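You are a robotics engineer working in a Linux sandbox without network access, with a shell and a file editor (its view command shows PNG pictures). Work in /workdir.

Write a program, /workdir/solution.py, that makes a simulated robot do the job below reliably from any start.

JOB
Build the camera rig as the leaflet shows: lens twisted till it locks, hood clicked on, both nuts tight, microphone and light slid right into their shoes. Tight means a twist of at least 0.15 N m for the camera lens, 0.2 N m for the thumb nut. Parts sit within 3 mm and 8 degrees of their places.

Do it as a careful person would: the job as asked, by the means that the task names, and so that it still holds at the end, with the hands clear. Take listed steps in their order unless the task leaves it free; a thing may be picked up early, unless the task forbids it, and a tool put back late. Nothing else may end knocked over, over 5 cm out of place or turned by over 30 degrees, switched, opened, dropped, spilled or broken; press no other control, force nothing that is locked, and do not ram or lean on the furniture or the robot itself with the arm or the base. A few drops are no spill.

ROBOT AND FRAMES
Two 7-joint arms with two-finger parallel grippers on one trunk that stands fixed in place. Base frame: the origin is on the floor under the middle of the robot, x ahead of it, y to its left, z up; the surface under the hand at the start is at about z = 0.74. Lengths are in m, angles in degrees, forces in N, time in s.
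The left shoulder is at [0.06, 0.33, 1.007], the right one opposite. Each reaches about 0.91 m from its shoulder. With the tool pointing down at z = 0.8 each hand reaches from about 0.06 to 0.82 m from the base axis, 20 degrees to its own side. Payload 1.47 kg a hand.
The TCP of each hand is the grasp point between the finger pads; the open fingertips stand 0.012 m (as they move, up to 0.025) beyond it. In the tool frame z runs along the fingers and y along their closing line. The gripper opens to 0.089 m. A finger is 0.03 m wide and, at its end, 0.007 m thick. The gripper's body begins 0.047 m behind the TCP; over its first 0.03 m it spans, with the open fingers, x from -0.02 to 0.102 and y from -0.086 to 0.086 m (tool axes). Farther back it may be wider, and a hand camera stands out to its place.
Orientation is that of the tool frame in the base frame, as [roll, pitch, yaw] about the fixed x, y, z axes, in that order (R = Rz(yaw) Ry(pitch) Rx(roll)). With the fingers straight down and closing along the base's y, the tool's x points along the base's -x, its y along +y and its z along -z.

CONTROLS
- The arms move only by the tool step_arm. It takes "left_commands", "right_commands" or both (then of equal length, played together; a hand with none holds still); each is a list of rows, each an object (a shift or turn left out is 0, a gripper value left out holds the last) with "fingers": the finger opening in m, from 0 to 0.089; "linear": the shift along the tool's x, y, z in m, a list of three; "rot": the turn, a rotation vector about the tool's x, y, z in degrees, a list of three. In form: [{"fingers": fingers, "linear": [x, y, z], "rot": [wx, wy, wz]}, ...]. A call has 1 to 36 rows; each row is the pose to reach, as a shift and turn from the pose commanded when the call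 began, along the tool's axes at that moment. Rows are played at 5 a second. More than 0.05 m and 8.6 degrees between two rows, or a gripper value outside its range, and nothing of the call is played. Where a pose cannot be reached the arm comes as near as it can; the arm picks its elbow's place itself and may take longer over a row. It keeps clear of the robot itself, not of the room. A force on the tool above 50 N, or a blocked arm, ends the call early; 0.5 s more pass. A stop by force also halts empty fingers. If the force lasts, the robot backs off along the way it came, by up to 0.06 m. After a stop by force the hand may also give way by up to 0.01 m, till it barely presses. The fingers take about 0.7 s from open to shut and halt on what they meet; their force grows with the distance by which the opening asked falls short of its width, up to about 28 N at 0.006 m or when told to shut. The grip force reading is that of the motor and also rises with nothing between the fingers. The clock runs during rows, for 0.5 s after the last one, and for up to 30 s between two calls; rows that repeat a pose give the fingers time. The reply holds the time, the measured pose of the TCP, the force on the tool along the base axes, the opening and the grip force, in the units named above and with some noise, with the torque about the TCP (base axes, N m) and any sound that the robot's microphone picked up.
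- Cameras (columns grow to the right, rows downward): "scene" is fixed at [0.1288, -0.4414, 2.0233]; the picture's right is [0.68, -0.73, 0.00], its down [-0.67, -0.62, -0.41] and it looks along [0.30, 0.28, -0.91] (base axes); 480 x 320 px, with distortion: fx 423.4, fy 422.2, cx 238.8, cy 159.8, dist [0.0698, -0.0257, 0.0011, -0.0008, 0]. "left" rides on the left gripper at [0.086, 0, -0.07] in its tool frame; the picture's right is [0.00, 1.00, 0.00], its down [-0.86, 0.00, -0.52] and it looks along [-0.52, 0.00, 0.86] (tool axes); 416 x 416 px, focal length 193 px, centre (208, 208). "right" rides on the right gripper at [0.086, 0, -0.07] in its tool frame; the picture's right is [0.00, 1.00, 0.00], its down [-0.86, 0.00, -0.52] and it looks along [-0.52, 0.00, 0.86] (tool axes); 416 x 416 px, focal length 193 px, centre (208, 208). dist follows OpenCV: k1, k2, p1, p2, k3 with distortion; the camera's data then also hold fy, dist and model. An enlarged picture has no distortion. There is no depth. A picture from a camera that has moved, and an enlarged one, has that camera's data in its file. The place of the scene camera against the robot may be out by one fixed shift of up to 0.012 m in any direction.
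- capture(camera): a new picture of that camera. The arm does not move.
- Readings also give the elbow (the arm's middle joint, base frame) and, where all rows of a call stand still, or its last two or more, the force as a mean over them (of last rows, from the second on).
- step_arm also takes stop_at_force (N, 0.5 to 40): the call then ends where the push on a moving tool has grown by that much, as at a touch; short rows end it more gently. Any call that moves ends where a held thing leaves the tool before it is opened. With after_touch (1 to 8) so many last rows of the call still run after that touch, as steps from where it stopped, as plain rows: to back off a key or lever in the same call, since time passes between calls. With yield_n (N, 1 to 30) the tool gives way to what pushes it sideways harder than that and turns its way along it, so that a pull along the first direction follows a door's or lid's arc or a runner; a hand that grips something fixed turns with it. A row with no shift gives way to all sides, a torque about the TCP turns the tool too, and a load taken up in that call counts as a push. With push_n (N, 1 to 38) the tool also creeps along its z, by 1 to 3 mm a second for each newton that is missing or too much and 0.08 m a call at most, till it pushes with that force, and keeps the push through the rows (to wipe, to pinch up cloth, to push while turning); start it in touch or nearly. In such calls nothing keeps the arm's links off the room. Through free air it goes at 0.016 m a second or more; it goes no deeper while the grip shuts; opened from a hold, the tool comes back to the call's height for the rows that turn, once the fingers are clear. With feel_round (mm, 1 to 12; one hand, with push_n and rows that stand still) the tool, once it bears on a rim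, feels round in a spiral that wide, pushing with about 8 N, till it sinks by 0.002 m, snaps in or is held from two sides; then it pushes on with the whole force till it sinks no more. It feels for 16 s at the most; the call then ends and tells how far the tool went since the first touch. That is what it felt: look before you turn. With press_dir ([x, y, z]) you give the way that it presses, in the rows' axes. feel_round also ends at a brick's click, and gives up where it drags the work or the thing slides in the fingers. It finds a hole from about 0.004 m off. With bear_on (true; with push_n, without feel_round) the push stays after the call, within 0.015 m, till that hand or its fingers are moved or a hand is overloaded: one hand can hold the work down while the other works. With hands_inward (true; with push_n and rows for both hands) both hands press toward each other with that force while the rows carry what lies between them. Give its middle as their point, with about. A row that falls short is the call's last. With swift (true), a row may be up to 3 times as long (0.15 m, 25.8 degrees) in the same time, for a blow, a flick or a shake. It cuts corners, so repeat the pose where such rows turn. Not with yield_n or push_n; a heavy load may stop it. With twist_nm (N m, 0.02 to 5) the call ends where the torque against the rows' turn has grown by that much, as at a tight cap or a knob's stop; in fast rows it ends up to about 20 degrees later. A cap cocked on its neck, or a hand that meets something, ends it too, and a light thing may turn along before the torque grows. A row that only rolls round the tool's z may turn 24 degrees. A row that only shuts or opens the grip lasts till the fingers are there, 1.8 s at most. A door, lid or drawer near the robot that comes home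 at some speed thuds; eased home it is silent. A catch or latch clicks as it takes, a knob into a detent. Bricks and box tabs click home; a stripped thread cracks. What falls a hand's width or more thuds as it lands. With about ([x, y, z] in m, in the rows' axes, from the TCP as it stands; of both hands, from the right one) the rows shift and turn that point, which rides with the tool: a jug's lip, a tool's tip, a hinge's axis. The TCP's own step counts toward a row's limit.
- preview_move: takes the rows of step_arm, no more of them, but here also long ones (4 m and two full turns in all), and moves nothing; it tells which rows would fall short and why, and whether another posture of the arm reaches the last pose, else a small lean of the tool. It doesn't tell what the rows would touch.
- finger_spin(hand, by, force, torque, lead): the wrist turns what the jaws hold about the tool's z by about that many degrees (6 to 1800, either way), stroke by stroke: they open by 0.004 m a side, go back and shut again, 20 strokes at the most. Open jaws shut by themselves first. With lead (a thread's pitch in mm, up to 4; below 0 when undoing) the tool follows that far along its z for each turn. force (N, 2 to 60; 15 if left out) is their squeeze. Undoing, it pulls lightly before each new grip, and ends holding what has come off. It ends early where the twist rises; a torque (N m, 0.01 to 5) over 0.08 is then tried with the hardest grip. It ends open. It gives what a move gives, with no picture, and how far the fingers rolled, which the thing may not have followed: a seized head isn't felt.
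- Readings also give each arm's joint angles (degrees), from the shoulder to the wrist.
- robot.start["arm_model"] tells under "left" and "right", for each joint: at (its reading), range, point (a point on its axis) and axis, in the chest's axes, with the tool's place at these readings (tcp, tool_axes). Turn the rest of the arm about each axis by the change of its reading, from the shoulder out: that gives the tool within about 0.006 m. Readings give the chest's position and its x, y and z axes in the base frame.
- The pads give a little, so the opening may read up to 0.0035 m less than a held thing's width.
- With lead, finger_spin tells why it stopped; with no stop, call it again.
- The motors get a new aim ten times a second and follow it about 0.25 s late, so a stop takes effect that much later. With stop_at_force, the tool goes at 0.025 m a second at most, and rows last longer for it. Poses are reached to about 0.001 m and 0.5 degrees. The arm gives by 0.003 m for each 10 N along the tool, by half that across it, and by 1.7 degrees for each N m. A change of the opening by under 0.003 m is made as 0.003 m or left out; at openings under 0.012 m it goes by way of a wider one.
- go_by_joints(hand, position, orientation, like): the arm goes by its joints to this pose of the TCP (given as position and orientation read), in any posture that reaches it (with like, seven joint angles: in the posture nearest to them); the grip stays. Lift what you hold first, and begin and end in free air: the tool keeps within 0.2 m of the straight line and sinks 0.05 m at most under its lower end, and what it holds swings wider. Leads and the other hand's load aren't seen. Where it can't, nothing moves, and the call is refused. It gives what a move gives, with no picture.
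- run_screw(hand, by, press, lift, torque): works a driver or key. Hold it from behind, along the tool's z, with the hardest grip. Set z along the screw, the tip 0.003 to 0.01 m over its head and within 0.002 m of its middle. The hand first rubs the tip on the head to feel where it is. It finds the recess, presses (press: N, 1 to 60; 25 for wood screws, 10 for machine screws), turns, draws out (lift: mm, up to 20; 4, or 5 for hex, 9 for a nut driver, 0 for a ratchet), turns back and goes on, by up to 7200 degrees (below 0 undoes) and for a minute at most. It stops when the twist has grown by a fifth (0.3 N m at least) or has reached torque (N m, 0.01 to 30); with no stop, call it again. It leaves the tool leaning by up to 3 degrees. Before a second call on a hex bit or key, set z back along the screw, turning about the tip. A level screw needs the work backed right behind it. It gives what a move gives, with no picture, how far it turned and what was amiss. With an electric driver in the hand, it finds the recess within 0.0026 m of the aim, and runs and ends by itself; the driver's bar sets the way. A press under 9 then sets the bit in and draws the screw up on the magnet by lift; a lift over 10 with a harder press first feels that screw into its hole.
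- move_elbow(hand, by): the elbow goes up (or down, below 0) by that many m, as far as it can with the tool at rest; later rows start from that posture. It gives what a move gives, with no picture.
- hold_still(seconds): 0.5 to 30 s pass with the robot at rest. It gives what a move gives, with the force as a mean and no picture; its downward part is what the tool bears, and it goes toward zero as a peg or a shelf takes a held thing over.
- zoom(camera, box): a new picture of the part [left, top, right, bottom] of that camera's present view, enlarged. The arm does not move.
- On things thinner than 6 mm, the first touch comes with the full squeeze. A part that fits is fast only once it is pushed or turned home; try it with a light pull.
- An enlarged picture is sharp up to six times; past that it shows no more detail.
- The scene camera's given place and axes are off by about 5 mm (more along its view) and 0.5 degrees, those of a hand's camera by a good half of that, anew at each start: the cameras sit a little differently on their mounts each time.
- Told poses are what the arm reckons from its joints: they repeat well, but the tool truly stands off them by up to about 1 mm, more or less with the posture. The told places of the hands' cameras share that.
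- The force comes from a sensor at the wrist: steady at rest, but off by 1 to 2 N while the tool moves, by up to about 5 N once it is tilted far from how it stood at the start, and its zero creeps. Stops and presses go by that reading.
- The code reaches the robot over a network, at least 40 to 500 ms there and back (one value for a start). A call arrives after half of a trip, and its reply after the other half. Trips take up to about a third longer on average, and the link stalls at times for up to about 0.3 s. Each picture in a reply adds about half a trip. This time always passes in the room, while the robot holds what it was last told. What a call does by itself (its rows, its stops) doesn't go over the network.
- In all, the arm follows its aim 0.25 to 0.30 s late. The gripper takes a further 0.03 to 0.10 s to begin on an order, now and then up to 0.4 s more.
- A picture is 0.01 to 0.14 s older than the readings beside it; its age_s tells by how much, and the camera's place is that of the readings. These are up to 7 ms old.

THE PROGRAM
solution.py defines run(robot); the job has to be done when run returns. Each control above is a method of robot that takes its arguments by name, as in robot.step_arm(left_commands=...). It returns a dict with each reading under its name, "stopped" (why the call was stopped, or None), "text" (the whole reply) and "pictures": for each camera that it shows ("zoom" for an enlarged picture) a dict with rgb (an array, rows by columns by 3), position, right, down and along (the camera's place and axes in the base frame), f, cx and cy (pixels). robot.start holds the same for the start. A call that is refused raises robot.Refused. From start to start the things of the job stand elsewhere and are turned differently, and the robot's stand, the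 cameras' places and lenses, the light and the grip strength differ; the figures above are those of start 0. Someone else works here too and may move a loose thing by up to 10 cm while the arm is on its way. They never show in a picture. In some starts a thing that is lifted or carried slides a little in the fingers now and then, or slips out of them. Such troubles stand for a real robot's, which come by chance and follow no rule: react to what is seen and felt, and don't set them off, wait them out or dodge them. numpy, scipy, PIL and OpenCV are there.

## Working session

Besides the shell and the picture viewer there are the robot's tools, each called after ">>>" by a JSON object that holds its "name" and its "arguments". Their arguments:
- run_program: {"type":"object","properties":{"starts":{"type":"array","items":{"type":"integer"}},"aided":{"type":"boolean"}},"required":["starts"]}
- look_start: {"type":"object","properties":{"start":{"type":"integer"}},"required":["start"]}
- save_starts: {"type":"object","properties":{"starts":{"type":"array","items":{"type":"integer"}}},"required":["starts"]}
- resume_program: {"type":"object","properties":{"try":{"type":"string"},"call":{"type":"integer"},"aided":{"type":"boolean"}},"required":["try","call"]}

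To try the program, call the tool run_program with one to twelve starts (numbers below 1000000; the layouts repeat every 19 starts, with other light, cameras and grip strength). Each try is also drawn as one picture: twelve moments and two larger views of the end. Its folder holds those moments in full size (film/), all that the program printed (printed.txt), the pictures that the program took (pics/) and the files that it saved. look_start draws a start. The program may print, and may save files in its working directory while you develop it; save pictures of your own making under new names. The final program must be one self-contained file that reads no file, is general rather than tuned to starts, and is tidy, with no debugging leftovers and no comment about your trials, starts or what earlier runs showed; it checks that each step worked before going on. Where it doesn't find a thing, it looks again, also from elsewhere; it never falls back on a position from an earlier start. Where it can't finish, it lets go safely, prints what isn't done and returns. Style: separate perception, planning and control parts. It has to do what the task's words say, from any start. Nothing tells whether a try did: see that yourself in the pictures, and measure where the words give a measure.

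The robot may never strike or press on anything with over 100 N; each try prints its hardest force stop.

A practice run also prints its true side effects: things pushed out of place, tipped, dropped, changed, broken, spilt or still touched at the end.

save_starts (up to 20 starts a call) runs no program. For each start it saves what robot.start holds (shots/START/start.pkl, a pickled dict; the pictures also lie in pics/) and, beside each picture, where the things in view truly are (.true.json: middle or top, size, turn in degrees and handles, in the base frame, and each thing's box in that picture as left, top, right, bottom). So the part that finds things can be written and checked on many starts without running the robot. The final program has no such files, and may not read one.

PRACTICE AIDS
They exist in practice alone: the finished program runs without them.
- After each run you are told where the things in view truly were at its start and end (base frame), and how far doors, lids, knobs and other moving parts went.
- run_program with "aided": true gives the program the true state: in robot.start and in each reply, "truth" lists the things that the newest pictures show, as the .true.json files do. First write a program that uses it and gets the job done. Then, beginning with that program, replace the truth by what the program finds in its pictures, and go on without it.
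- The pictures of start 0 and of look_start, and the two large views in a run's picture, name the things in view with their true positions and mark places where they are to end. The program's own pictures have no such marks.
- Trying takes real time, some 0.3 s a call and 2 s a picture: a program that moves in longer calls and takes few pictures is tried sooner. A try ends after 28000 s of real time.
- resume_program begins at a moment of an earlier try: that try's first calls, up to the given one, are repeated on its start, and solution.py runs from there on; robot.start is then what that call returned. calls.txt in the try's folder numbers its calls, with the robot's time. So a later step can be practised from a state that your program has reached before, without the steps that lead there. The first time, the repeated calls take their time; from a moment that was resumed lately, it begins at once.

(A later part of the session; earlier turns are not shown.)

```bash
cd /workdir; cat src/34_find.py src/36_eyes.py
```

```text
# ======================================================================================
# Perception: finding things on the table
# ======================================================================================

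def nearest_views(views, point, count):
    """The views that show a point largest."""
    seeing = []
    for view in views:
        seen = apply(inverse(view.camera), point)
        if view.holds(view.project(seen), 12) and view.open_pixels[tuple(view.project(seen)[::-1].astype(int))]:
            seeing.append((np.linalg.norm(seen) / view.f, view))
    return [view for _, view in sorted(seeing, key=lambda s: s[0])[:count]]


class Chart:
    """The space over the table in cells, coloured from several views.

    Layer 0 tells whether some view sees the table or a known thing through the cell, the others how many
    views see each paint that the known things don't explain.
    """

    CELL, STOREY, STOREYS = 2.5 * MM, 5 * MM, 36
    CORNER, SIZE = np.array([0.12, -0.76]), (400, 520)

    def __init__(self, views, known=()):
        self.views, pictures = views, []
        for view in views:
            explained = view.explained(known)
            layers = [np.maximum(view.paints[0], explained), *(view.paints[1:] * (1 - 0.7 * explained)), 1]
            pictures.append([np.uint8(255 * layer * view.open_pixels) for layer in layers])
        self.cells = np.zeros((len(LAYERS), self.STOREYS, *self.SIZE), np.uint8)
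        for k in range(self.STOREYS):
            plane = self.CELL * EY, self.CELL * EX, np.array([*self.CORNER, TABLE_Z + k * self.STOREY])
            total = np.zeros((len(LAYERS) + 1, *self.SIZE), np.uint16)
            for view, layers in zip(views, pictures):
                warped = np.array([cv2.warpPerspective(layer, view.homography(plane), self.SIZE[::-1],
                                                       flags=cv2.INTER_LINEAR | cv2.WARP_INVERSE_MAP) for layer in layers])
                total += warped
                np.maximum(self.cells[0, k], warped[0], out=self.cells[0, k])
            self.cells[1:, k] = np.float32(255) * total[1:-1] / np.maximum(total[-1], 300)

    def cells_of(self, points):
        return tuple(np.clip(np.round((points[:, :2] - self.CORNER) / self.CELL), 0, np.array(self.SIZE) - 1).astype(int).T)

    def room(self, parts):
        """Points on everything but the parts, and points of the table's top that nothing else takes up.

        What lies beyond the farthest part counts as a bank that rises from there.
        """
        clouds = np.vstack([part.cloud() for part in parts])
        own = np.zeros(self.SIZE, bool)
        own[self.cells_of(clouds)] = True
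        own = ndimage.distance_transform_edt(~own) * self.CELL
        foot = clouds[:, 0].max() + 0.02
        bare = ndimage.binary_opening(self.cells[0, 0] > 128, iterations=3)
        bare[int((foot - self.CORNER[0]) / self.CELL):] = False
        patches = ndimage.label(bare)[0]
        outline = cv2.convexHull(np.argwhere(patches == np.bincount(patches[bare]).argmax())[:, ::-1].astype(np.int32))
        top = ndimage.binary_erosion(cv2.fillConvexPoly(np.zeros(self.SIZE, np.uint8), outline, 1), iterations=3)
        foreign = ndimage.binary_opening(top & (self.cells[0, 0] < 128) & (own > 0.012), iterations=3)
        solid = (self.cells[0] < 128) & ndimage.binary_dilation(foreign, iterations=6) & (own > 0.008)
        solid = np.logical_and.accumulate(solid | (np.arange(self.STOREYS) < 6)[:, None, None]) & solid
        k, i, j = np.nonzero((solid & ~ndimage.binary_erosion(solid))[:, ::2, ::2])
        clutter = np.column_stack([self.CORNER + 2 * self.CELL * np.column_stack([i, j]), TABLE_Z + k * self.STOREY])
        y, height = np.meshgrid(np.arange(-0.8, 0.5, 0.012), np.arange(0, 0.28, 0.01))
        bank = np.column_stack([foot + 0.7 * height.ravel(), y.ravel(), TABLE_Z + height.ravel()])
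        free = top & (bare | (own < 0.012)) & ~ndimage.binary_dilation(foreign, iterations=6)
        return np.vstack([clutter, bank]), self.CORNER + self.CELL * np.argwhere(ndimage.binary_erosion(free, iterations=2))

    @staticmethod
    def stencil(kind, rest):
        """Points in a resting thing that show its paints from above, and points round it (paint 0)."""
        shape, dice = kind.shape_at(rest), np.random.default_rng(0)
        n = int(kind.radius / (2 * MM)) + 6
        xy = np.stack(np.meshgrid(*[np.arange(-n, n + 1) * 2 * MM] * 2, indexing="ij"), -1)
        feet = np.column_stack([xy.reshape(-1, 2) + apply(rest, kind.middle)[:2], np.full(xy.size // 2, -MM)])
        tops = 0.2 * shape.crossings(apply(inverse(rest), feet), apply(inverse(rest), feet + 0.2 * EZ))
        top = tops.max(1).reshape(xy.shape[:2])
        paint = np.array([LAYERS.index(p) for p in shape.paints])[tops.argmax(1)].reshape(top.shape)
        low = 0.9 if len(set(kind.shape.paints)) > 1 else 0.1 if shape is kind.shape else 0.5
        away, nearest = ndimage.distance_transform_edt(top == 0, return_indices=True)
        groups = [(0, (away >= 2.5) & (away <= 4), 0.85 * top[tuple(nearest)])]
        for p in np.unique(paint[top > 0]):
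            area = (top > 0) & (paint == p)
            core = ndimage.binary_erosion(area)
            groups.append((p, core if core.sum() > 0.3 * area.sum() else area, dice.uniform(low, 0.95, top.shape) * top))
        rows = []
        for p, area, z in groups:
            count = 40 if p == 0 else int(np.clip(5 * area.sum() ** 0.4, 4, 60))
            rows.append(dice.permutation(np.column_stack([xy[area], z[area], np.full(area.sum(), p)]))[:count])
        return np.vstack(rows)

    def matches(self, kind, rest, count, near=None):
        """The places where a thing lying that way fits the colours best, as (score, pose).

        They are sought all over the table's top, or else at all heights near a point.
        """
        stencil, edge = self.stencil(kind, rest), 52
        storeys = np.clip(np.round(stencil[:, 2] / self.STOREY), 0, self.STOREYS - 1).astype(int)
        paints, low, high, stride, lifts = stencil[:, 3].astype(int), np.array((edge, edge)), np.array(self.SIZE) - edge, 1, 1
        if near is not None:
            low, high = np.clip(np.ravel(self.cells_of(near[None])) + [[-40], [40]], (low, low + 2), (high - 2, high))
            stride, lifts = 2, min(self.STOREYS - storeys.max(), 24)
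        upright = abs(rest[2, 2]) > 0.99
        period = 180 if kind.fold == 2 and upright else 360
        turns = 1 if kind.round and upright else int(max(36, kind.radius / (1.6 * MM)) * period / 360 / stride)
        found = []
        for yaw in np.arange(turns) * period / turns:
            steps = np.clip(np.round(stencil[:, :2] @ turn(EZ, yaw)[:2, :2].T / self.CELL), -edge, edge).astype(int)
            sums = np.zeros((2, lifts, *-((low - high) // stride)), np.uint16)
            for paint, k, (i, j), (m, n) in zip(paints, storeys, low + steps, high + steps):
                sums[min(paint, 1)] += self.cells[paint, k:k + lifts, i:m:stride, j:n:stride]
            score = sums[0].astype(np.float32) * sums[1] / (255 ** 2 * np.sum(paints == 0) * np.sum(paints > 0))
            for _ in range(count):
                k, i, j = np.unravel_index(score.argmax(), score.shape)
                place = (*self.CORNER + (low + stride * np.array((i, j))) * self.CELL, TABLE_Z + k * self.STOREY)
                found.append((score.max(), np.array(place), yaw))
                score[:, max(i - 10, 0):i + 11, max(j - 10, 0):j + 11] = 0
        best = []
        for score, place, yaw in sorted(found, key=lambda f: -f[0]):
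            if all(np.linalg.norm(place - b[1]) > 0.02 or abs(wrap(yaw - b[2], period)) > 50 for b in best):
                best.append((score, place, yaw))
                if len(best) == count:
                    break
        centring = shift(*-apply(rest, kind.middle)[:2]) @ rest
        return [(score, shift(*place) @ turn(EZ, yaw) @ centring) for score, place, yaw in best]

    def find(self, thing, others, rests, near=None):
        """Looks for a thing apart from the others; gives the best merit and pose."""
        def fits_in(where):
            cloud = apply(where, thing.kind.cloud[::5])
            return sum(other.shape.holds(apply(inverse(other.pose), cloud)).mean() for other in others) < 0.1

        candidates = [(score * (1 if rest is thing.kind.rests[0] else 0.9), where) for rest in rests
                      for score, where in self.matches(thing.kind, rest, 14 if near is None else 3, near)]
        candidates.sort(key=lambda c: -c[0])
        trial, best = Thing(thing.name, thing.kind), (0.0, None)
        for score, where in itertools.islice((c for c in candidates if fits_in(c[1])), 30):
            trial.put(where)
            views = nearest_views(self.views, trial.middle(), 4)
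            if views and score > max(best[0], 0.2):
                if near is not None:
                    fit_things(views, [Freedom.propped(trial, 10)], (9, 7, 5, 4), others)
                hits = fit_things(views, [Freedom.resting(trial, 5)], (7, 5, 3, 2, 2)[2 * (near is not None):], others)[trial]
                if fits_in(trial.pose):
                    best = max(best, (score * support(hits), trial.pose), key=lambda b: b[0])
        return best


class Eyes:
    """Takes pictures with the hands' cameras and keeps the world's poses true to them."""

    SEEN = 0.5
    NEAR = (2.5, 1.8, 1.2, 0.8)

    def __init__(self, robot, world):
        self.robot, self.world = robot, world
        for hand in world.hands:
            picture = robot.start["pictures"][hand.name]
            hand.mount = inverse(hand.pose) @ camera_pose(picture)
            hand.tint = np.median(np.asarray(picture["rgb"])[-30:-5, 130:-130], (0, 1)) + 8

    def look(self, hand, points=None):
        """A view from a hand: all of its picture, or an enlarged part that holds the points."""
        if points is None:
            picture = self.robot.capture(camera=hand.name)["pictures"][hand.name]
        else:
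            wide = self.robot.start["pictures"][hand.name]
            size = len(wide["rgb"])
            seen = apply(inverse(hand.pose @ hand.mount), points)
            pixels = np.clip(seen[:, :2] / np.maximum(seen[:, 2:], 0.02) * wide["f"] + size / 2, 0, size)
            side = int(np.clip(1.15 * np.ptp(pixels, axis=0).max() + 16, 70, size))
            left, top = (int(v) for v in np.clip((pixels.min(0) + pixels.max(0) - side) / 2, 0, size - side))
            picture = self.robot.zoom(camera=hand.name, box=[left, top, left + side, top + side])["pictures"]["zoom"]
        hand.pose = camera_pose(picture) @ inverse(hand.mount)
        return View(picture, hand, [(gripper_shape(round(h.gap, 3)), h.pose) for h in self.world.hands])

    def fit(self, views, freedom, reaches=NEAR, align=False):
        """Fits a thing together with what is fitted to it."""
        rigid = [Freedom.seated(t) for t in self.world.riders(freedom.thing)]
        return fit_things(views, [freedom, *rigid], reaches, self.world.known(), align=align)

    def track(self, views, thing, freedom, play, span, degrees, doubt=0.08):
        """Fits a thing where it should be and at the likeliest poses round that; gives the support.

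        Another pose has to fit better by the doubt to be believed.
        """
        here, things = thing.pose, [thing] + self.world.riders(thing)
        hits = self.fit(views, freedom(thing, play))[None]
        best, where = support(hits), thing.pose
        needed = best + doubt
        for enough in (0.98, 0.9):
            if needed > enough:
                break
            thing.put(where, thing.carrier)
            moves = likely_moves(views, things, self.world.known(), *freedom(thing, play).moves(span, degrees), 5)
            for start in moves @ where:
                if np.abs(apply(start, thing.kind.cloud) - apply(where, thing.kind.cloud)).max() > 1.5 * MM:
                    thing.put(start, thing.carrier)
                    self.fit(views, freedom(thing, 2.0))
                    found = support(self.fit(views, freedom(thing, 1.0))[None], len(hits))
                    if found > needed:
                        needed, best, where = found, found, thing.pose
        thing.put(where if best > self.SEEN else here, thing.carrier)
        return best

    def locate(self, views, thing):
        """Measures a thing on the table near its known pose, either way round; tells whether it is there."""
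        ways, standing = [], np.abs(thing.pose[2, :3]).argmax()
        reversible = thing.kind.fold == 1 or thing.kind.fold == 2 and standing < 2
        for span, degrees in ((14, 12), (6, 4))[:1 + reversible]:
            found = self.track(views, thing, Freedom.resting, 3.0, span, degrees)
            ways.append((found + likeness(views, thing, self.world.known()), found, thing.pose))
            thing.put(turn_about(thing.middle(), thing.pose[:3, standing], 180) @ thing.pose)
        _, found, where = max(ways, key=lambda way: way[0])
        thing.put(where)
        return found > self.SEEN

    def locate_held(self, views, thing):
        """Measures how a thing lies in the fingers, where it may have slid or swung; tells whether it shows."""
        doubt = 0.2 if len(views) == 1 else 0.08
        return (self.track(views, thing, Freedom.held, 0.7, 14, 30, doubt) > self.SEEN
                or self.track(views, thing, Freedom.askew, 3.0, 6, 8, doubt) > self.SEEN + 0.1)

    def locate_rig(self, views):
        """Measures the base with all that is fitted to it, and aligns the views on it; tells whether it shows."""
        base = self.world.base
        base.put(flat_pose(*base.pose[:2, 3], yaw_of(base.pose)))
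        seen = self.track(views, base, Freedom.resting, 1.5, 12, 5) > self.SEEN
        if seen:
            self.fit(views, Freedom.resting(base, 0.5), align=True)
        return seen

    def locate_seated(self, views, part):
        """Measures a part at its seat or on its way in; tells whether it shows there."""
        return self.track(views, part, Freedom.seated, 1.5, 24, 8) > self.SEEN

    def review(self, views):
        """Notes which things, of those that some views should show well, are no longer where they were left."""
        base = self.world.base
        near = nearest_views(views, base.middle(), 4)
        if base.known and len(near) > 1 and not self.locate_rig(near):
            base.lose()
        for thing in self.world.movable():
            near, here = nearest_views(views, thing.middle(), 3), thing.pose
            if len(near) < 2:
                continue
            hits = self.fit(near, (Freedom.seated if thing.fitted else Freedom.resting)(thing, 1.5), (2.5, 2))[None]
            shifted = thing.fitted and not thing.is_home()
            thing.put(here, thing.carrier)
            if len(hits) > 60 and (shifted or support(hits) < 0.45):
                thing.lose()

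    def calibrate(self, views):
        """Fits how the cameras truly sit on the hands, from views of the base; tells whether they agree."""
        for reaches in ((13, 10, 7, 4, 3), (4,) + self.NEAR):
            hits = fit_things(views, [Freedom.resting(self.world.base, 5)], reaches, calibrate={v.hand for v in views})
        return support(hits[None]) > 0.68

    def search(self, chart, things, rests=None):
        """Finds lost things in a chart, the large ones first; those that don't show stay lost."""
        for thing in sorted(things, key=lambda t: -t.kind.radius):
            found = [chart.find(thing, self.world.known(), thing.kind.rests[:rests])]
            if found[0][0] < 0.65 and thing.last_seen is not None:
                found.append(chart.find(thing, self.world.known(), thing.kind.leanings, thing.last_seen))
            merit, where = max(found, key=lambda f: f[0])
            if merit > 0.3:
                thing.put(where)
                if thing.host and thing.has_entered():
                    thing.put(where, thing.host)
```

```bash
cd /workdir; cat src/40_kin.py; sed -n 1,260p src/45_plan.py
```

```text
# ======================================================================================
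# Planning: arm kinematics
# ======================================================================================

def rotations(axis, angles):
    """A stack of rotations about the y axis (1) or the z axis (2); angles in radians."""
    c, s = np.cos(angles), np.sin(angles)
    r = np.zeros(np.shape(angles) + (3, 3))
    i, j = (2, 0) if axis == 1 else (0, 1)
    r[..., axis, axis] = 1
    r[..., i, i] = r[..., j, j] = c
    r[..., j, i], r[..., i, j] = s, -s
    return r


class Kinematics:
    """Forward and closed-form inverse kinematics of one arm; the last joint is the free one."""

    UPPER = np.array([0.0525, 0, 0.293])
    FORE = np.array([-0.0775, 0, 0.3425])
    HAND = np.array([-0.076, 0, 0.2468])
    TOOL = np.diag([-1.0, -1.0, 1.0])

    def __init__(self, start, hand):
        model = start["arm_model"][hand]
        self.shoulder = np.array(start["chest position"]) + model["point"][0]
        self.limits = np.array(model["range"], float)
        self.side = 1.0 if hand == "left" else -1.0
        self.signs = np.where(np.arange(7) % 2 == 0, np.sign(model["axis"][0][2]), 1.0)

    def forward(self, joints):
        """The tool's pose, and the places of the shoulder, the elbow and the wrist."""
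        q = np.radians(joints) * self.signs
        r = rotations(2, q[0]) @ rotations(1, q[1]) @ rotations(2, q[2])
        elbow = self.shoulder + r @ self.UPPER
        r = r @ rotations(1, q[3])
        wrist = elbow + r @ self.FORE
        r = r @ rotations(2, q[4]) @ rotations(1, q[5])
        tool = pose(r @ rotations(2, q[6]) @ self.TOOL, wrist + r @ self.HAND)
        return tool, np.array([self.shoulder, elbow, wrist])

    def postures(self, tool):
        """All postures that reach a pose, and how awkward each is."""
        q7 = np.radians(np.arange(-172.0, 173.0, 2.0))
        r6 = tool[:3, :3] @ self.TOOL @ rotations(2, -q7)
        span = tool[:3, 3] - r6 @ self.HAND - self.shoulder
        a, b = np.linalg.norm(self.UPPER), np.linalg.norm(self.FORE)
        bend = (np.sum(span ** 2, 1) - a * a - b * b) / (2 * a * b)
        from_other = np.linalg.norm((span + 2 * self.shoulder * EY)[:, :2], axis=1)
        keep = (np.abs(bend) < 0.985) & (from_other > 0.22)
        q7, r6, u, bend = q7[keep], r6[keep], unit(span[keep]), np.arccos(bend[keep])
        q4 = bend + np.arctan2(*self.UPPER[::2]) - np.arctan2(*self.FORE[::2])
        r4 = rotations(1, q4)
        u3 = unit(self.UPPER + r4 @ self.FORE)
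        v3 = np.cross(EY, u3)
        along, across = np.sum(r4[:, :, 2] * u3, 1), np.sum(r4[:, :, 2] * v3, 1)
        y6 = r6[:, :, 1]
        lean = np.sum(y6 * u, 1)
        e1 = unit(y6 - lean[:, None] * u)
        c = -along * lean / (across * np.sqrt(np.maximum(1 - lean ** 2, 1e-12)))
        s = np.sqrt(np.maximum(1 - c ** 2, 0))
        found, costs = [], []
        for way in (1, -1):
            v = c[:, None] * e1 + way * s[:, None] * np.cross(u, e1)
            r3 = np.stack([u, v, np.cross(u, v)], 2) @ np.stack([u3, v3, np.cross(u3, v3)], 1)
            wrist = np.swapaxes(r3 @ r4, 1, 2) @ r6
            q5 = np.arctan2(-wrist[:, 0, 1], wrist[:, 1, 1])
            q6 = np.arctan2(-wrist[:, 2, 0], wrist[:, 2, 2])
            level = unit(np.cross(EZ, u))
            swivel = np.degrees(np.arctan2(r3[:, 2, 1], np.sum(r3[:, :, 1] * level, 1)))
            for flip in (1, -1):
                q2 = flip * np.arccos(np.clip(r3[:, 2, 2], -1, 1))
                q1 = np.arctan2(flip * r3[:, 1, 2], flip * r3[:, 0, 2])
                q3 = np.arctan2(flip * r3[:, 2, 1], -flip * r3[:, 2, 0])
                q = np.degrees(np.column_stack([q1, q2, q3, q4, q5, q6, q7])) * self.signs
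                room = np.minimum(q - self.limits[:, 0], self.limits[:, 1] - q)
                good = (np.abs(c) < 1) & (room.min(1) > 4) & (np.abs(swivel) < 100)
                cost = (((swivel + self.side * 10) / 50) ** 2 + (q[:, 2] / 130) ** 2 + (q[:, 4] / 130) ** 2
                        + np.sum((np.maximum(35 - room, 0) / 20) ** 2, 1)
                        + (np.maximum(35 - np.degrees(bend), 0) / 15) ** 2
                        + (np.maximum(20 - q[:, 5], 0) / 40) ** 2)
                found.append(q[good])
                costs.append(cost[good])
        return np.vstack(found), np.concatenate(costs)

    def best(self, tool, near=None, weight=1.0):
        """The most comfortable posture for a pose and its cost; None if there is none."""
        q, cost = self.postures(tool)
        if not len(q):
            return None, np.inf
        moved = 0 if near is None else weight * np.sum(((q - near) / 150) ** 2, 1)
        k = np.argmin(cost + moved)
        return q[k], cost[k]



# ======================================================================================
# Planning: clearances, grasps and ways
# ======================================================================================

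GATE_Z = 1.0
WIDEST = 0.088
DOWN = pose(np.diag([-1.0, 1.0, -1.0]))


@functools.cache
def gripper_arrays(gap):
    spans = np.array([box[:3] for box in gripper_boxes(gap)]) * MM
    return spans.mean(2), np.ptp(spans, axis=2) / 2, np.array([box[3] for box in gripper_boxes(gap)]) * MM


def clearance(tool, gap, points, table=True):
    """How far the gripper keeps from the points and the table beyond its margins, up to 0.02."""
    middle, half, margin = gripper_arrays(round(gap, 3))
    p = (points - tool[:3, 3]) @ tool[:3, :3]
    p[:, 1] = np.abs(p[:, 1])
    p = p[(np.abs(p[:, 0] - 0.025) < 0.11) & (p[:, 1] < 0.12) & (np.abs(p[:, 2] + 0.135) < 0.185)]
    least = 0.02
    if len(p):
        least = (np.linalg.norm(np.maximum(np.abs(p[:, None] - middle) - half, 0), axis=2) - margin).min()
    if table:
        up = tool[2, :3] * (1, -np.sign(tool[2, 1]), 1)
        least = min(least, (tool[2, 3] + middle @ up - half @ np.abs(up) - 1.5 * margin - TABLE_Z).min())
    return min(least, 0.02)


def gripper_cloud(tool, gap):
    """Points along the edges and over the faces of a gripper, with its margins."""
    middle, half, margin = gripper_arrays(round(gap, 3))
    points = []
    for m, h in zip(middle, half + margin[:, None]):
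        grid = np.stack(np.meshgrid(*[np.linspace(-1, 1, int(a / 0.007) + 2) for a in h]), -1).reshape(-1, 3)
        points.append(m + h * grid[np.abs(grid).max(1) == 1])
    points = np.vstack(points)
    return apply(tool, np.vstack([points, points * (1, -1, 1)]))


def in_between(poses, stride=0.02, sweep=20):
    """The poses with more between them."""
    result = [poses[0]]
    for a, b in zip(poses, poses[1:]):
        n = int(max(np.array(difference(a, b)) / (stride, sweep))) + 1
        result += [blend(a, b, (k + 1) / n) for k in range(n)]
    return result


class Grasp:
    """A way to hold a thing: the tool's pose in the thing's frame, the width between the pads, a cost."""

    def __init__(self, tool, width, cost=0.0):
        self.tool, self.width, self.cost = tool, width, cost

    def opening(self, room):
        return min(self.width + room, WIDEST)


@functools.cache
def grasps_of(kind, pinches=None):
    """The grasps that the pinches allow without the gripper touching the thing elsewhere."""
    found = []
    for pinch in pinches or kind.pinches:
        first = -EY if pinch.axis[2] else -EZ
        for angle, flip, lean, (rank, depth) in itertools.product(
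                [a for a in pinch.angles if a >= 0 or not kind.round], SIDES, pinch.leans, enumerate(pinch.depths)):
            tool = (shift(*pinch.middle) @ turn(EX, lean) @ frame(flip * pinch.axis, turn(pinch.axis, angle)[:3, :3] @ first)
                    @ shift(z=depth - finger_tip(pinch.width)))
            if clearance(tool, min(pinch.width + 0.008, WIDEST), kind.cloud, False) > 0:
                found.append(Grasp(tool, pinch.width, pinch.cost + 0.5 * rank + abs(lean) / 8))
    return found


class Reach:
    """A checked way for a hand: poses from a gate in free air inward, and the posture at the gate."""

    def __init__(self, hand, poses, joints, gap):
        self.hand, self.poses, self.joints, self.gap = hand, poses, joints, gap
        self.grasp, self.twin = None, np.eye(4)


class Site:
    """Where a thing is to go. way lists its poses there, from outside in, as moves in its seat's frame."""

    def __init__(self, seat, way, exact=False, upright=False):
        self.seat, self.way, self.exact, self.upright = seat, way, exact, upright

    def tools(self, grasp, twin):
        return [self.seat @ move @ twin @ grasp.tool for move in self.way]


def table_site(where):
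    up = inverse(where)[:3, 2]
    return Site(where, [shift(*up * height) for height in (0.04, 0.015, 0)])


def rig_site(thing):
    """A part's place on the rig, with the way in."""
    def along(axis, *distances):
        return [shift(*axis * d * MM) for d in distances]

    shoe = [shift(0, -0.0235, 0.03), shift(0, -0.0235, 0.005), shift(0, -0.0235, 0), np.eye(4)]
    ways = {"battery": along(EZ, 45, 13, 0), "camera": along(EY, 45, 13, 0),
            "lens": along(EZ, 28, 9, 0) + [turn(EZ, -40)], "hood": along(EZ, 28, 10, 0),
            "grip": along(EZ, 125, 99, 0), "bar": along(EZ, 50, 25, 0), "nut": along(EZ, 40, 15, 0),
            "microphone": shoe, "light": shoe, "filter": [shift(0, -0.003, 0.07), shift(0, -0.003, 0.047), np.eye(4)]}
    return Site(thing.goal(), ways[thing.name.split()[-1]], True, upright=thing.name.endswith("nut"))


class Planner:
    """Finds grasps, ways and viewpoints that the arms can reach and that keep clear of all that is known."""

    PICK_ROOMS, RELEASE_ROOM = (0.018, 0.01), 0.009

    def __init__(self, world, start):
        self.world = world
        self.kin = {hand: Kinematics(start, hand.name) for hand in world.hands}
        self.homes, self.shunned, self.reserved = {}, [], np.zeros((0, 3))
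        for hand in world.hands:
            home = shift(0.33, 0.42 * hand.side, 1.1) @ turn(EZ, 180) @ DOWN
            self.homes[hand] = Reach(hand, [home], self.kin[hand].best(home)[0], WIDEST)

    def obstacles(self, without=None):
        standing = [t for t in self.world.known() if t is not without and not isinstance(t.carrier, Hand)]
        return np.vstack([self.world.clutter] + [t.cloud() for t in standing])

    def links(self, hand, joints):
        """Points along the middle of an arm, from the shoulder to the wrist."""
        tool, places = self.kin[hand].forward(joints)
        places = np.vstack([places, apply(tool, (0, 0, -0.22))])
        return np.vstack([np.linspace(a, b, 6) for a, b in zip(places, places[1:])])

    def apart(self, hand, joints, gap, other_joints, other_gap):
        """Whether the two arms keep clear of each other in these postures."""
        tools = self.kin[hand].forward(joints)[0], self.kin[hand.other].forward(other_joints)[0]
        links = self.links(hand, joints), self.links(hand.other, other_joints)
        if cKDTree(links[0]).query(links[1])[0].min() < 0.15:
            return False
        if np.linalg.norm(tools[0][:3, 3] - tools[1][:3, 3]) > 0.5:
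            return True
        clouds = gripper_cloud(tools[0], gap), gripper_cloud(tools[1], other_gap)
        return (clearance(tools[0], gap, clouds[1], False) > 0
                and min(cKDTree(links[k]).query(clouds[1 - k][::4])[0].min() for k in (0, 1)) > 0.075)

    def ease(self, hand, tool):
        return self.kin[hand].best(tool)[1]

    def postures(self, hand, poses, last=None):
        """Postures along poses that end in the easiest one; None where the arm can't follow."""
        chain = [self.kin[hand].best(poses[-1], last, 3)[0]]
        for tool in in_between(poses, 0.05)[-2::-1]:
            if chain[0] is None:
                break
            joints = self.kin[hand].best(tool, chain[0], 40)[0]
            chain.insert(0, joints if joints is not None and np.abs(joints - chain[0]).max() < 45 else None)
        return None if chain[0] is None else chain

    def gate(self, hand, tool):
        """A pose in free air over a pose, drawn toward the shoulder where that is far."""
        inward = unit((self.kin[hand].shoulder - tool[:3, 3]) * (1, 1, 0))
        gates = [moved(tool, pull * inward + max(GATE_Z - tool[2, 3], 0) * EZ) for pull in np.arange(0, 0.2, 0.04)]
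        return min(enumerate(gates), key=lambda g: self.ease(hand, g[1]) + 0.7 * g[0])[1]

    def reach(self, hand, poses, gap, points):
        """Checks a way inward from the gate over its first pose."""
        poses = [self.gate(hand, poses[0])] + list(poses)
        if any(clearance(tool, gap, points) < 0 for tool in in_between(poses)):
            return None
        chain = self.postures(hand, poses)
        return chain and Reach(hand, poses, chain[0], gap)

    def swing_is_free(self, hand, start, end):
        """Whether an arm, with its load, can go between two postures by its joints."""
        points, load = self.obstacles(), self.world.load(hand)
        tree = cKDTree(points)
        for joints in np.linspace(start, end, int(np.abs(end - start).max() / 10) + 3)[1:-1]:
            tool = self.kin[hand].forward(joints)[0]
            if (clearance(tool, hand.gap, points) < 0.012 or tree.query(self.links(hand, joints))[0].min() < 0.09
                    or not self.apart(hand, joints, hand.gap, hand.other.joints, hand.other.gap)
                    or load and tree.query(apply(tool @ load.local, load.kind.cloud[::7]))[0].min() < 0.025):
                return False
        return True

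    def routes(self, reach):
        """Free ways by the joints to a reach's gate, the shortest first, each as a list of (pose, posture)."""
        hand, kin = reach.hand, self.kin[reach.hand]
        home, middle = self.homes[hand], (hand.joints + reach.joints) / 2
        halfway = kin.forward(middle)[0]
        stops = [(moved(halfway, (0.45 - halfway[0, 3], 0, 1.1 - halfway[2, 3])), middle), (home.poses[0], middle),
                 (moved(home.poses[0], (0.1, -0.2 * hand.side, 0.05)), middle)]
        escapes = [(moved(hand.pose, (dx, dy * hand.side, dz)), hand.joints)
                   for dy, dz, dx in itertools.product((0.15, 0), (0, 0.14), (0, -0.08, 0.1))]
        for stages in [[]] + [[stop] for stop in stops + escapes] + [[e, (home.poses[0], home.joints)] for e in escapes]:
            route = [(tool, kin.best(tool, near, 3)[0]) for tool, near in stages] + [(reach.poses[0], reach.joints)]
            postures = [hand.joints] + [joints for _, joints in route]
            if all(b is not None and self.swing_is_free(hand, a, b) for a, b in zip(postures, postures[1:])):
                yield route

    def load_room(self, thing, where, tree):
        """How far a thing at a pose keeps from the table and from the points of a tree."""
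        cloud = apply(where, thing.kind.cloud[::4])
        return min(tree.query(cloud, distance_upper_bound=0.05)[0].min(), cloud[:, 2].min() - TABLE_Z + 0.005)

    def low_ways(self, hand, target):
        """Straight ways that take a laden hand to a pose just over the things, turning it one way or the other."""
        load, points, start = self.world.load(hand), self.obstacles(), hand.aim
        tree = cKDTree(points)

        def is_free(tool):
            from_ends = min(np.linalg.norm((tool - end)[:2, 3]) for end in (start, target))
            return (self.load_room(load, tool @ load.local, tree) > min(0.006 + 0.6 * from_ends, 0.025)
                    and clearance(tool, hand.gap, points) > min(0.4 * from_ends - 0.001, 0.012))

        for detour in (0, 180) if difference(start, target)[1] > 100 else (0,):
            for lifts in sorted(itertools.product(np.arange(0, 0.15, 0.02), repeat=2), key=sum):
                a, b = raised(start, lifts[0]), raised(target, lifts[1])
                middle = blend(a, b, 0.5)
                way = [a, turn_about(middle[:3, 3], EZ, detour) @ middle, b, target]
                if all(map(is_free, in_between(way, 0.012, 6)[1:])):
                    yield way
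                    break

    # ---- taking and placing

    def rate(self, hand, tools, gap, points):
        """The cost of standing at some poses: awkward postures, little room, a tilted tool, failures there."""
        if max(tool[2, 2] for tool in tools) > -0.05:
            return np.inf
        room = 0.02
        for tool in tools:
            room = min(room, clearance(tool, gap, points))
            if room < 0:
                return np.inf
        failures = sum(h is hand and np.all(np.less(difference(bad, tool), (0.02, 20)))
                       for h, bad in self.shunned for tool in (tools[0], tools[-1]))
        return (max(self.ease(hand, tool) for tool in tools) + max(1 - room / 0.006, 0)
                + 1.5 * (1 + tools[-1][2, 2]) + failures)

    def pick_costs(self, thing, where, hand, grasp, points):
        """The ways to take a thing with a grasp, as (cost, tool pose, opening), the best first."""
        options = []
        for tool in np.array(thing.kind.alike(where)) @ grasp.tool:
            for rank, room in enumerate(self.PICK_ROOMS):
                cost = self.rate(hand, [tool], grasp.opening(room), points) + rank
                if cost < np.inf:
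                    options.append((cost + grasp.cost, tool, grasp.opening(room)))
                    break
        return sorted(options, key=lambda o: o[0])

    def pick_reach(self, hand, grasp, options, points, onward):
        """A way to one of the picks; those are liked from which the hand turns little to its onward pose."""
        for _, tool, gap in sorted(options, key=lambda o: o[0] + difference(o[1], onward)[1] / 90)[:4]:
            reach = self.reach(hand, [tool @ shift(z=-0.085), tool], gap, points)
            if reach and self.reach(hand, [raised(tool, 0.09), tool], grasp.opening(0.003), points):
                reach.grasp = grasp
                return reach
```

```bash
cd /workdir; sed -n 261,540p src/45_plan.py
```

```text
        return None

    def still_fits(self, reach, tool):
        """Whether a planned pick can be shifted to the pose that a closer look calls for."""
        distance, angle = difference(reach.poses[-1], tool)
        return (distance < 0.02 and angle < 20 and self.ease(reach.hand, tool) < np.inf
                and min(clearance(tool @ shift(z=-back), reach.gap, self.obstacles()) for back in (0, 0.02)) > -0.002)

    def place_costs(self, thing, site, hand, grasp, points):
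        """The ways to bring a thing to a site with a grasp, as (cost, twin), the best first."""
        options = []
        for twin in thing.kind.twins:
            tools = site.tools(grasp, twin)
            if not site.upright or tools[-1][2, 2] < -0.99:
                options.append((self.rate(hand, tools[:0:-1], grasp.opening(self.RELEASE_ROOM), points), twin))
        return sorted((o for o in options if o[0] < np.inf), key=lambda o: o[0])

    def place_reach(self, site, hand, grasp, options, points, coming=None):
        """A way to one of the placings; those are liked to which the hand turns little from a pose it comes from."""
        gap = grasp.opening(self.RELEASE_ROOM)
        if coming is not None:
            options = sorted(options, key=lambda o: o[0] + difference(site.tools(grasp, o[1])[0], coming)[1] / 90)
        for _, twin in options[:4]:
            tools = site.tools(grasp, twin)
            reach = self.reach(hand, tools, gap, points)
            if reach and self.reach(hand, [tools[-1] @ shift(z=-0.06), tools[-1]], gap, points):
                reach.grasp, reach.twin = grasp, twin
                return reach
        return None

    def holds(self, thing, where=None):
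        """The hands and grasps that a thing is or can be held with, as (cost, hand, grasp, pick options)."""
        if where is None and isinstance(thing.carrier, Hand):
            return [(0.0, thing.carrier, Grasp(inverse(thing.local), thing.carrier.gap), None)]
        where = thing.pose if where is None else where
        points = np.vstack([self.obstacles(thing), apply(where, thing.kind.shape_at(where).cloud)])
        points = points[np.linalg.norm(points - where[:3, 3], axis=1) < 0.35]
        rated = [(hand, grasp, self.pick_costs(thing, where, hand, grasp, points))
                 for hand in self.world.hands for grasp in grasps_of(thing.kind)]
        return sorted(((o[0][0], hand, grasp, o) for hand, grasp, o in rated if o), key=lambda h: h[0])

    def direct(self, thing, holds, site):
        """A pick (None if it is held) and a placing by one hand."""
        points = self.obstacles(thing)
        near = points[np.linalg.norm(points - site.seat[:3, 3], axis=1) < 0.4]
        rated = [(cost, hand, grasp, picks, self.place_costs(thing, site, hand, grasp, near))
                 for cost, hand, grasp, picks in holds]
        for _, hand, grasp, picks, places in sorted((r for r in rated if r[4]), key=lambda r: r[0] + r[4][0][0])[:25]:
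            place = self.place_reach(site, hand, grasp, places, points, None if picks else hand.pose)
            pick = place and picks and self.pick_reach(hand, grasp, picks, points, place.poses[1])
            if pick or place and not picks:
                return pick, None, place
        return None

    def meeting(self, thing, grasps, points):
        """Reaches for both hands, with their grasps, to a place in the air where one takes a thing from the other."""
        left, right = (grasps[hand].tool for hand in self.world.hands)
        centring = inverse(frame(right[:3, 2] - left[:3, 2], left[:3, 2] + right[:3, 2], (left + right)[:3, 3] / 2))
        tree, options = cKDTree(points), []
        for lean, swing, x, z in itertools.product((0, 25, 50, -25), (0, 25, -25), (0.42, 0.48), (0.84, 0.88, 0.94, 1.03)):
            where = shift(x, 0, z) @ turn(EZ, swing) @ turn(EY, -lean) @ frame(EY, -EZ) @ centring
            if self.load_room(thing, where, tree) > 0.03 and all(
                    clearance(where @ g.tool, g.opening(0.014), points) > 0.015 for g in grasps.values()):
                options.append((sum(self.ease(hand, where @ g.tool) for hand, g in grasps.items()) + 15 * z, where))
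        for _, where in sorted(options, key=lambda o: o[0])[:5]:
            reaches = [self.reach(hand, [where @ g.tool @ shift(z=-0.12), where @ g.tool], g.opening(0.014), points)
                       for hand, g in grasps.items()]
            if all(reaches):
                a, b = reaches
                a.grasp, b.grasp = grasps.values()
                if self.apart(a.hand, self.postures(a.hand, a.poses)[-1], a.gap, self.postures(b.hand, b.poses)[-1], b.gap):
                    return reaches
        return None

    def relayed(self, thing, holds, site):
        """A pick, a meeting of the hands and a placing by the second hand."""
        points = self.obstacles(thing)
        near = points[np.linalg.norm(points - site.seat[:3, 3], axis=1) < 0.4]
        places = [(hand, grasp, self.place_costs(thing, site, hand, grasp, near))
                  for hand in self.world.hands for grasp in grasps_of(thing.kind)]
        pairs = [(first[0] + second[2][0][0] + second[1].cost, first, second) for first in holds[:30] for second in places
                 if second[2] and second[0] is not first[1]
                 and 70 < angle_between(first[2].tool[:3, 2], second[1].tool[:3, 2]) < 150]
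        for _, (_, giver, given, picks), (taker, taken, options) in sorted(pairs, key=lambda p: p[0])[:300]:
            clouds = [gripper_cloud(given.tool @ shift(z=-back), given.opening(0.014)) for back in (0, 0.02)]
            if min(clearance(taken.tool @ shift(z=-back), taken.opening(0.014), np.vstack(clouds), False)
                   for back in (0, 0.02)) < 0.002:
                continue
            place = self.place_reach(site, taker, taken, options, points)
            meeting = place and self.meeting(thing, {giver: given, taker: taken}, points)
            pick = meeting and picks and self.pick_reach(giver, given, picks, points, meeting[0].poses[-1])
            if pick or meeting and not picks:
                return pick, meeting, place
        return None

    def transfer(self, thing, site, where=None):
        """How to bring a thing to a site: a pick, a meeting and a placing; the first two may be None."""
        holds = self.holds(thing, where)
        return self.direct(thing, holds, site) or self.relayed(thing, holds, site)

    def regrasp(self, thing):
        """A way to take a part that has entered its host, with a grasp that can finish the joint."""
        points = self.obstacles(thing)
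        options = [(cost + grasp.cost, hand, grasp, twin) for hand in self.world.hands for grasp in grasps_of(thing.kind)
                   for cost, twin in self.place_costs(thing, rig_site(thing), hand, grasp, points)]
        for _, hand, grasp, twin in sorted(options, key=lambda o: o[0])[:20]:
            tool = thing.pose @ twin @ grasp.tool
            reach = self.reach(hand, [tool @ shift(z=-0.085), tool], grasp.opening(self.RELEASE_ROOM), points)
            if reach:
                reach.grasp, reach.twin = grasp, twin
                return reach
        return None

    # ---- making room

    def blockers(self, thing, site):
        """The loose parts that keep a thing from being brought to a site; the way that they bar is reserved."""
        others = [t for t in self.world.loose() if t.host and t is not thing and not t.kind.holder]
        for other in others:
            other.found = False
        pick, meeting, place = self.transfer(thing, site) or (None, None, None)
        for other in others:
            other.found = True
        tools = [(tool, reach.gap) for reach in (pick, *(meeting or ()), place) if reach for tool in in_between(reach.poses)]
        self.reserved = np.vstack([self.reserved] + [gripper_cloud(*tool)[::9] for tool in tools])
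        return [other for other in others if any(clearance(*tool, other.cloud(), False) < 0.002 for tool in tools)]

    def front_zone(self, length=0.135):
        """Points in front of the base where the lens and the hood need room."""
        grid = np.mgrid[-0.045:0.046:0.01, -length:-0.05:0.01].reshape(2, -1).T
        return apply(self.world.base.pose, np.column_stack([grid, 0 * grid[:, 0]]))

    def in_the_way(self):
        """The loose parts that stand where the lens and the hood need room."""
        zone = cKDTree(self.front_zone()[:, :2])
        return [thing for thing in self.world.loose()
                if thing.name not in ("base", "lens") and zone.query(thing.cloud()[:, :2])[0].min() < 0.006]

    def hemmed_in(self):
        """The loose parts that could not be taken to their places once the parts before them are on the rig."""
        parts = {thing: thing.local for thing in self.world.loose() if thing.host}
        hemmed = []
        for thing in parts:
            if not (thing.kind.holder or self.transfer(thing, rig_site(thing)) or self.stopover(thing, rig_site(thing))):
                hemmed.append(thing)
            thing.put(thing.goal(), thing.host)
        for thing, where in parts.items():
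            thing.put(where)
        return hemmed

    def spots(self, thing):
        """Free places on the table to stand a thing, the handiest first."""
        base, bare = self.world.base, self.world.bare
        reserved = self.reserved[self.reserved[:, 2] < TABLE_Z + np.ptp(thing.kind.cloud[:, 2]) + 0.01]
        taken = cKDTree(np.vstack([self.obstacles(thing), self.front_zone(), reserved])[:, :2])
        radius = np.linalg.norm((thing.kind.cloud - thing.kind.middle)[:, :2], axis=1).max()
        places = bare[::11]
        places = places[places[:, 0] < base.pose[0, 3] + 0.05]
        room = np.minimum(taken.query(places)[0] - radius, 0.05)
        rim = radius * np.array([(np.cos(a), np.sin(a)) for a in np.linspace(0, 2 * np.pi, 8, endpoint=False)])
        good = (room > 0.012) & (cKDTree(bare).query(places[:, None] + rim)[0].max(1) < 0.003)
        if thing.carrier is None and thing.pose[2, 2] > 0.9:
            good &= np.linalg.norm(places - thing.middle()[:2], axis=1) > 0.04
        costs = np.linalg.norm(places - (0.45, base.pose[1, 3] / 2), axis=1) - 6 * room
        if not self.world.things["hood"].done:
            costs += 0.3 * (cKDTree(self.front_zone(0.3)[:, :2]).query(places)[0] < radius + 0.02)
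        chosen = []
        for place in places[good][np.argsort(costs[good])]:
            if all(np.linalg.norm(place - c) > 0.05 for c in chosen):
                chosen.append(place)
        return chosen[:8]

    def stopover(self, thing, onward=None):
        """A site on the table for a thing and the plan to get it there; from there it can go onward."""
        holds = self.holds(thing)
        rests = [rest for rest in thing.kind.rests if abs(rest[2, 3] - thing.kind.holder) > 1e-6 or not thing.kind.holder]
        yaws = [0] if thing.kind.round else [-90, 90, 0, 180]
        for way, spot in itertools.product((self.direct, self.relayed), self.spots(thing)):
            for rest, yaw in itertools.product(rests[:2], yaws):
                site = table_site(flat_pose(*spot, yaw) @ shift(*-apply(rest, thing.kind.middle)[:2]) @ rest)
                plan = way(thing, holds, site)
                if plan and (not onward or self.transfer(thing, onward, site.seat)):
                    return site, plan
        return None

    # ---- looking and steadying

    def stations(self, hand, near=None):
        """Viewpoints over a hand's half of the table, or round a point."""
        if near is None:
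            rows = ((0.42, 22), (0.57, 22), (0.72, 26))
            places = [(x, y, tilt) for k, y in enumerate((0.17, -0.02) if hand.side > 0 else (-0.40, -0.21))
                      for x, tilt in rows[::1 - 2 * k]]
        else:
            places = [(min(near[0] + dx, 0.74), near[1] + dy, 26) for dx, dy in
                      ((-0.13, 0.11), (0.05, 0.11), (-0.04, 0), (0.05, -0.11), (-0.13, -0.11))
                      if self.world.load(hand.other) or (near[1] + dy > -0.05) == (hand.side > 0)]
        for x, y, tilt in places:
            tool = turn(EY, -tilt) @ turn(EZ, 180) @ DOWN
            tool = moved(tool, (max(x, 0.36), y, 1.1) - apply(tool, hand.mount[:3, 3]))
            joints = self.kin[hand].best(tool, hand.joints, 0.3)[0]
            if joints is not None:
                yield Reach(hand, [tool], joints, WIDEST)

    def calibration_tour(self, hand):
        """Viewpoints over the base with the hand turned and tilted in different ways."""
        point = apply(self.world.base.pose, (0, 0, 0.02))
        outward = unit((point - self.kin[hand].shoulder) * (1, 1, 0))
        heading = np.degrees(np.arctan2(outward[1], outward[0]))
        for yaw, tilt in ((180, 42), (100, 25), (20, 15), (-20, 0), (-100, 25)):
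            for more in (0, 10, 20):
                tool = turn(np.cross(outward, EZ), tilt + more) @ turn(EZ, heading + yaw * hand.side) @ DOWN
                camera = tool @ hand.mount
                distance = (GATE_Z - 0.005 + camera[2, 3] - point[2]) / -camera[2, 2]
                tool = moved(tool, point - apply(camera @ turn(EX, 10), (0, 0, distance)))
                tool = raised(tool, GATE_Z - tool[2, 3])
                joints = self.kin[hand].best(tool, hand.joints, 0.3)[0]
                if joints is not None and tool[0, 3] < point[0] + 0.1:
                    yield Reach(hand, [tool], joints, WIDEST)
                    break

    def insight(self, thing, tool, eye):
        """How much a view from an eye tells of a held thing's sliding and swinging, as a matrix."""
        at = tool @ thing.local
        points, across = thing.shape.outline(apply(inverse(at), eye))
        points, across = apply(thing.local, points), across @ thing.local[:3, :3].T
        covers = [(t.shape, t.pose) for t in self.world.known() if t.fitted]
        for shape, where in covers + [(gripper_shape(round(thing.carrier.gap, 3)), tool)]:
            shown = ~shape.hides(apply(inverse(where) @ tool, points), apply(inverse(where), eye), MM)
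            points, across = points[shown], across[shown]
        slopes = np.column_stack([across[:, ::2], np.cross(points, across)[:, 1] / 0.03])
        return slopes.T @ slopes

    def keeps_apart(self, reach, busy):
        """Whether a reach keeps clear of the other arm, where that is and at its busy poses."""
        hand, other = reach.hand, reach.hand.other
        working = [self.kin[other].best(tool, other.joints, 40)[0] for tool in busy]
        return all(self.apart(hand, joints, reach.gap, others, other.gap) for joints in self.postures(hand, reach.poses)[::-2]
                   for others in [other.joints] + working if others is not None)

    def lookout(self, hand, thing, busy):
        """A viewpoint that adds most to what the other hand's camera sees of its load, at its first busy pose."""
        target, points, options = apply(busy[0] @ thing.local, thing.kind.middle), self.obstacles(), []
        own = self.insight(thing, busy[0], (busy[0] @ hand.other.mount)[:3, 3]) + np.eye(3)
        for heading, dip in itertools.product(range(0, 360, 30), (25, 45)):
            way = (turn(EZ, heading) @ turn(EY, dip))[:3, 0]
            if way[0] > -0.5 and way[1] * hand.side < 0.5:
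                gain = np.log(np.linalg.det(own + self.insight(thing, busy[0], target - 0.3 * way)))
                for roll, distance in itertools.product(range(0, 360, 45), (0.27, 0.35)):
                    camera = frame(-EZ, way, target - distance * way) @ turn(EZ, roll) @ turn(EX, -20)
                    tool = camera @ inverse(hand.mount)
                    if tool[2, 2] < -0.2:
                        options.append((0.6 * self.ease(hand, tool) - gain + 5 * distance, tool))
        for cost, tool in sorted(options, key=lambda o: o[0])[:40]:
            reach = cost < np.inf and clearance(tool, WIDEST, points) > 0.019 and self.reach(hand, [tool], WIDEST, points)
            if reach and self.keeps_apart(reach, busy) and next(self.routes(reach), None):
                return reach
        return None

    def steadying(self, hand, thing, pinches, busy):
        """A grasp that holds a fitted thing still and keeps clear of the other hand at its busy poses."""
        points, other = self.obstacles(), hand.other
        points = np.vstack([points] + [gripper_cloud(tool, other.gap + self.RELEASE_ROOM) for tool in busy])
        options = [(self.rate(hand, [thing.pose @ g.tool], g.opening(0.012), points) + g.cost, g)
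                   for g in grasps_of(thing.kind, pinches)]
        for cost, grasp in sorted(options, key=lambda o: o[0])[:20]:
            tool, gap = thing.pose @ grasp.tool, grasp.opening(0.012)
            reach = cost < np.inf and self.reach(hand, [tool @ shift(z=-0.085), tool], gap, points)
            if reach and self.keeps_apart(reach, busy):
                reach.grasp = grasp
                return reach
        return None
```

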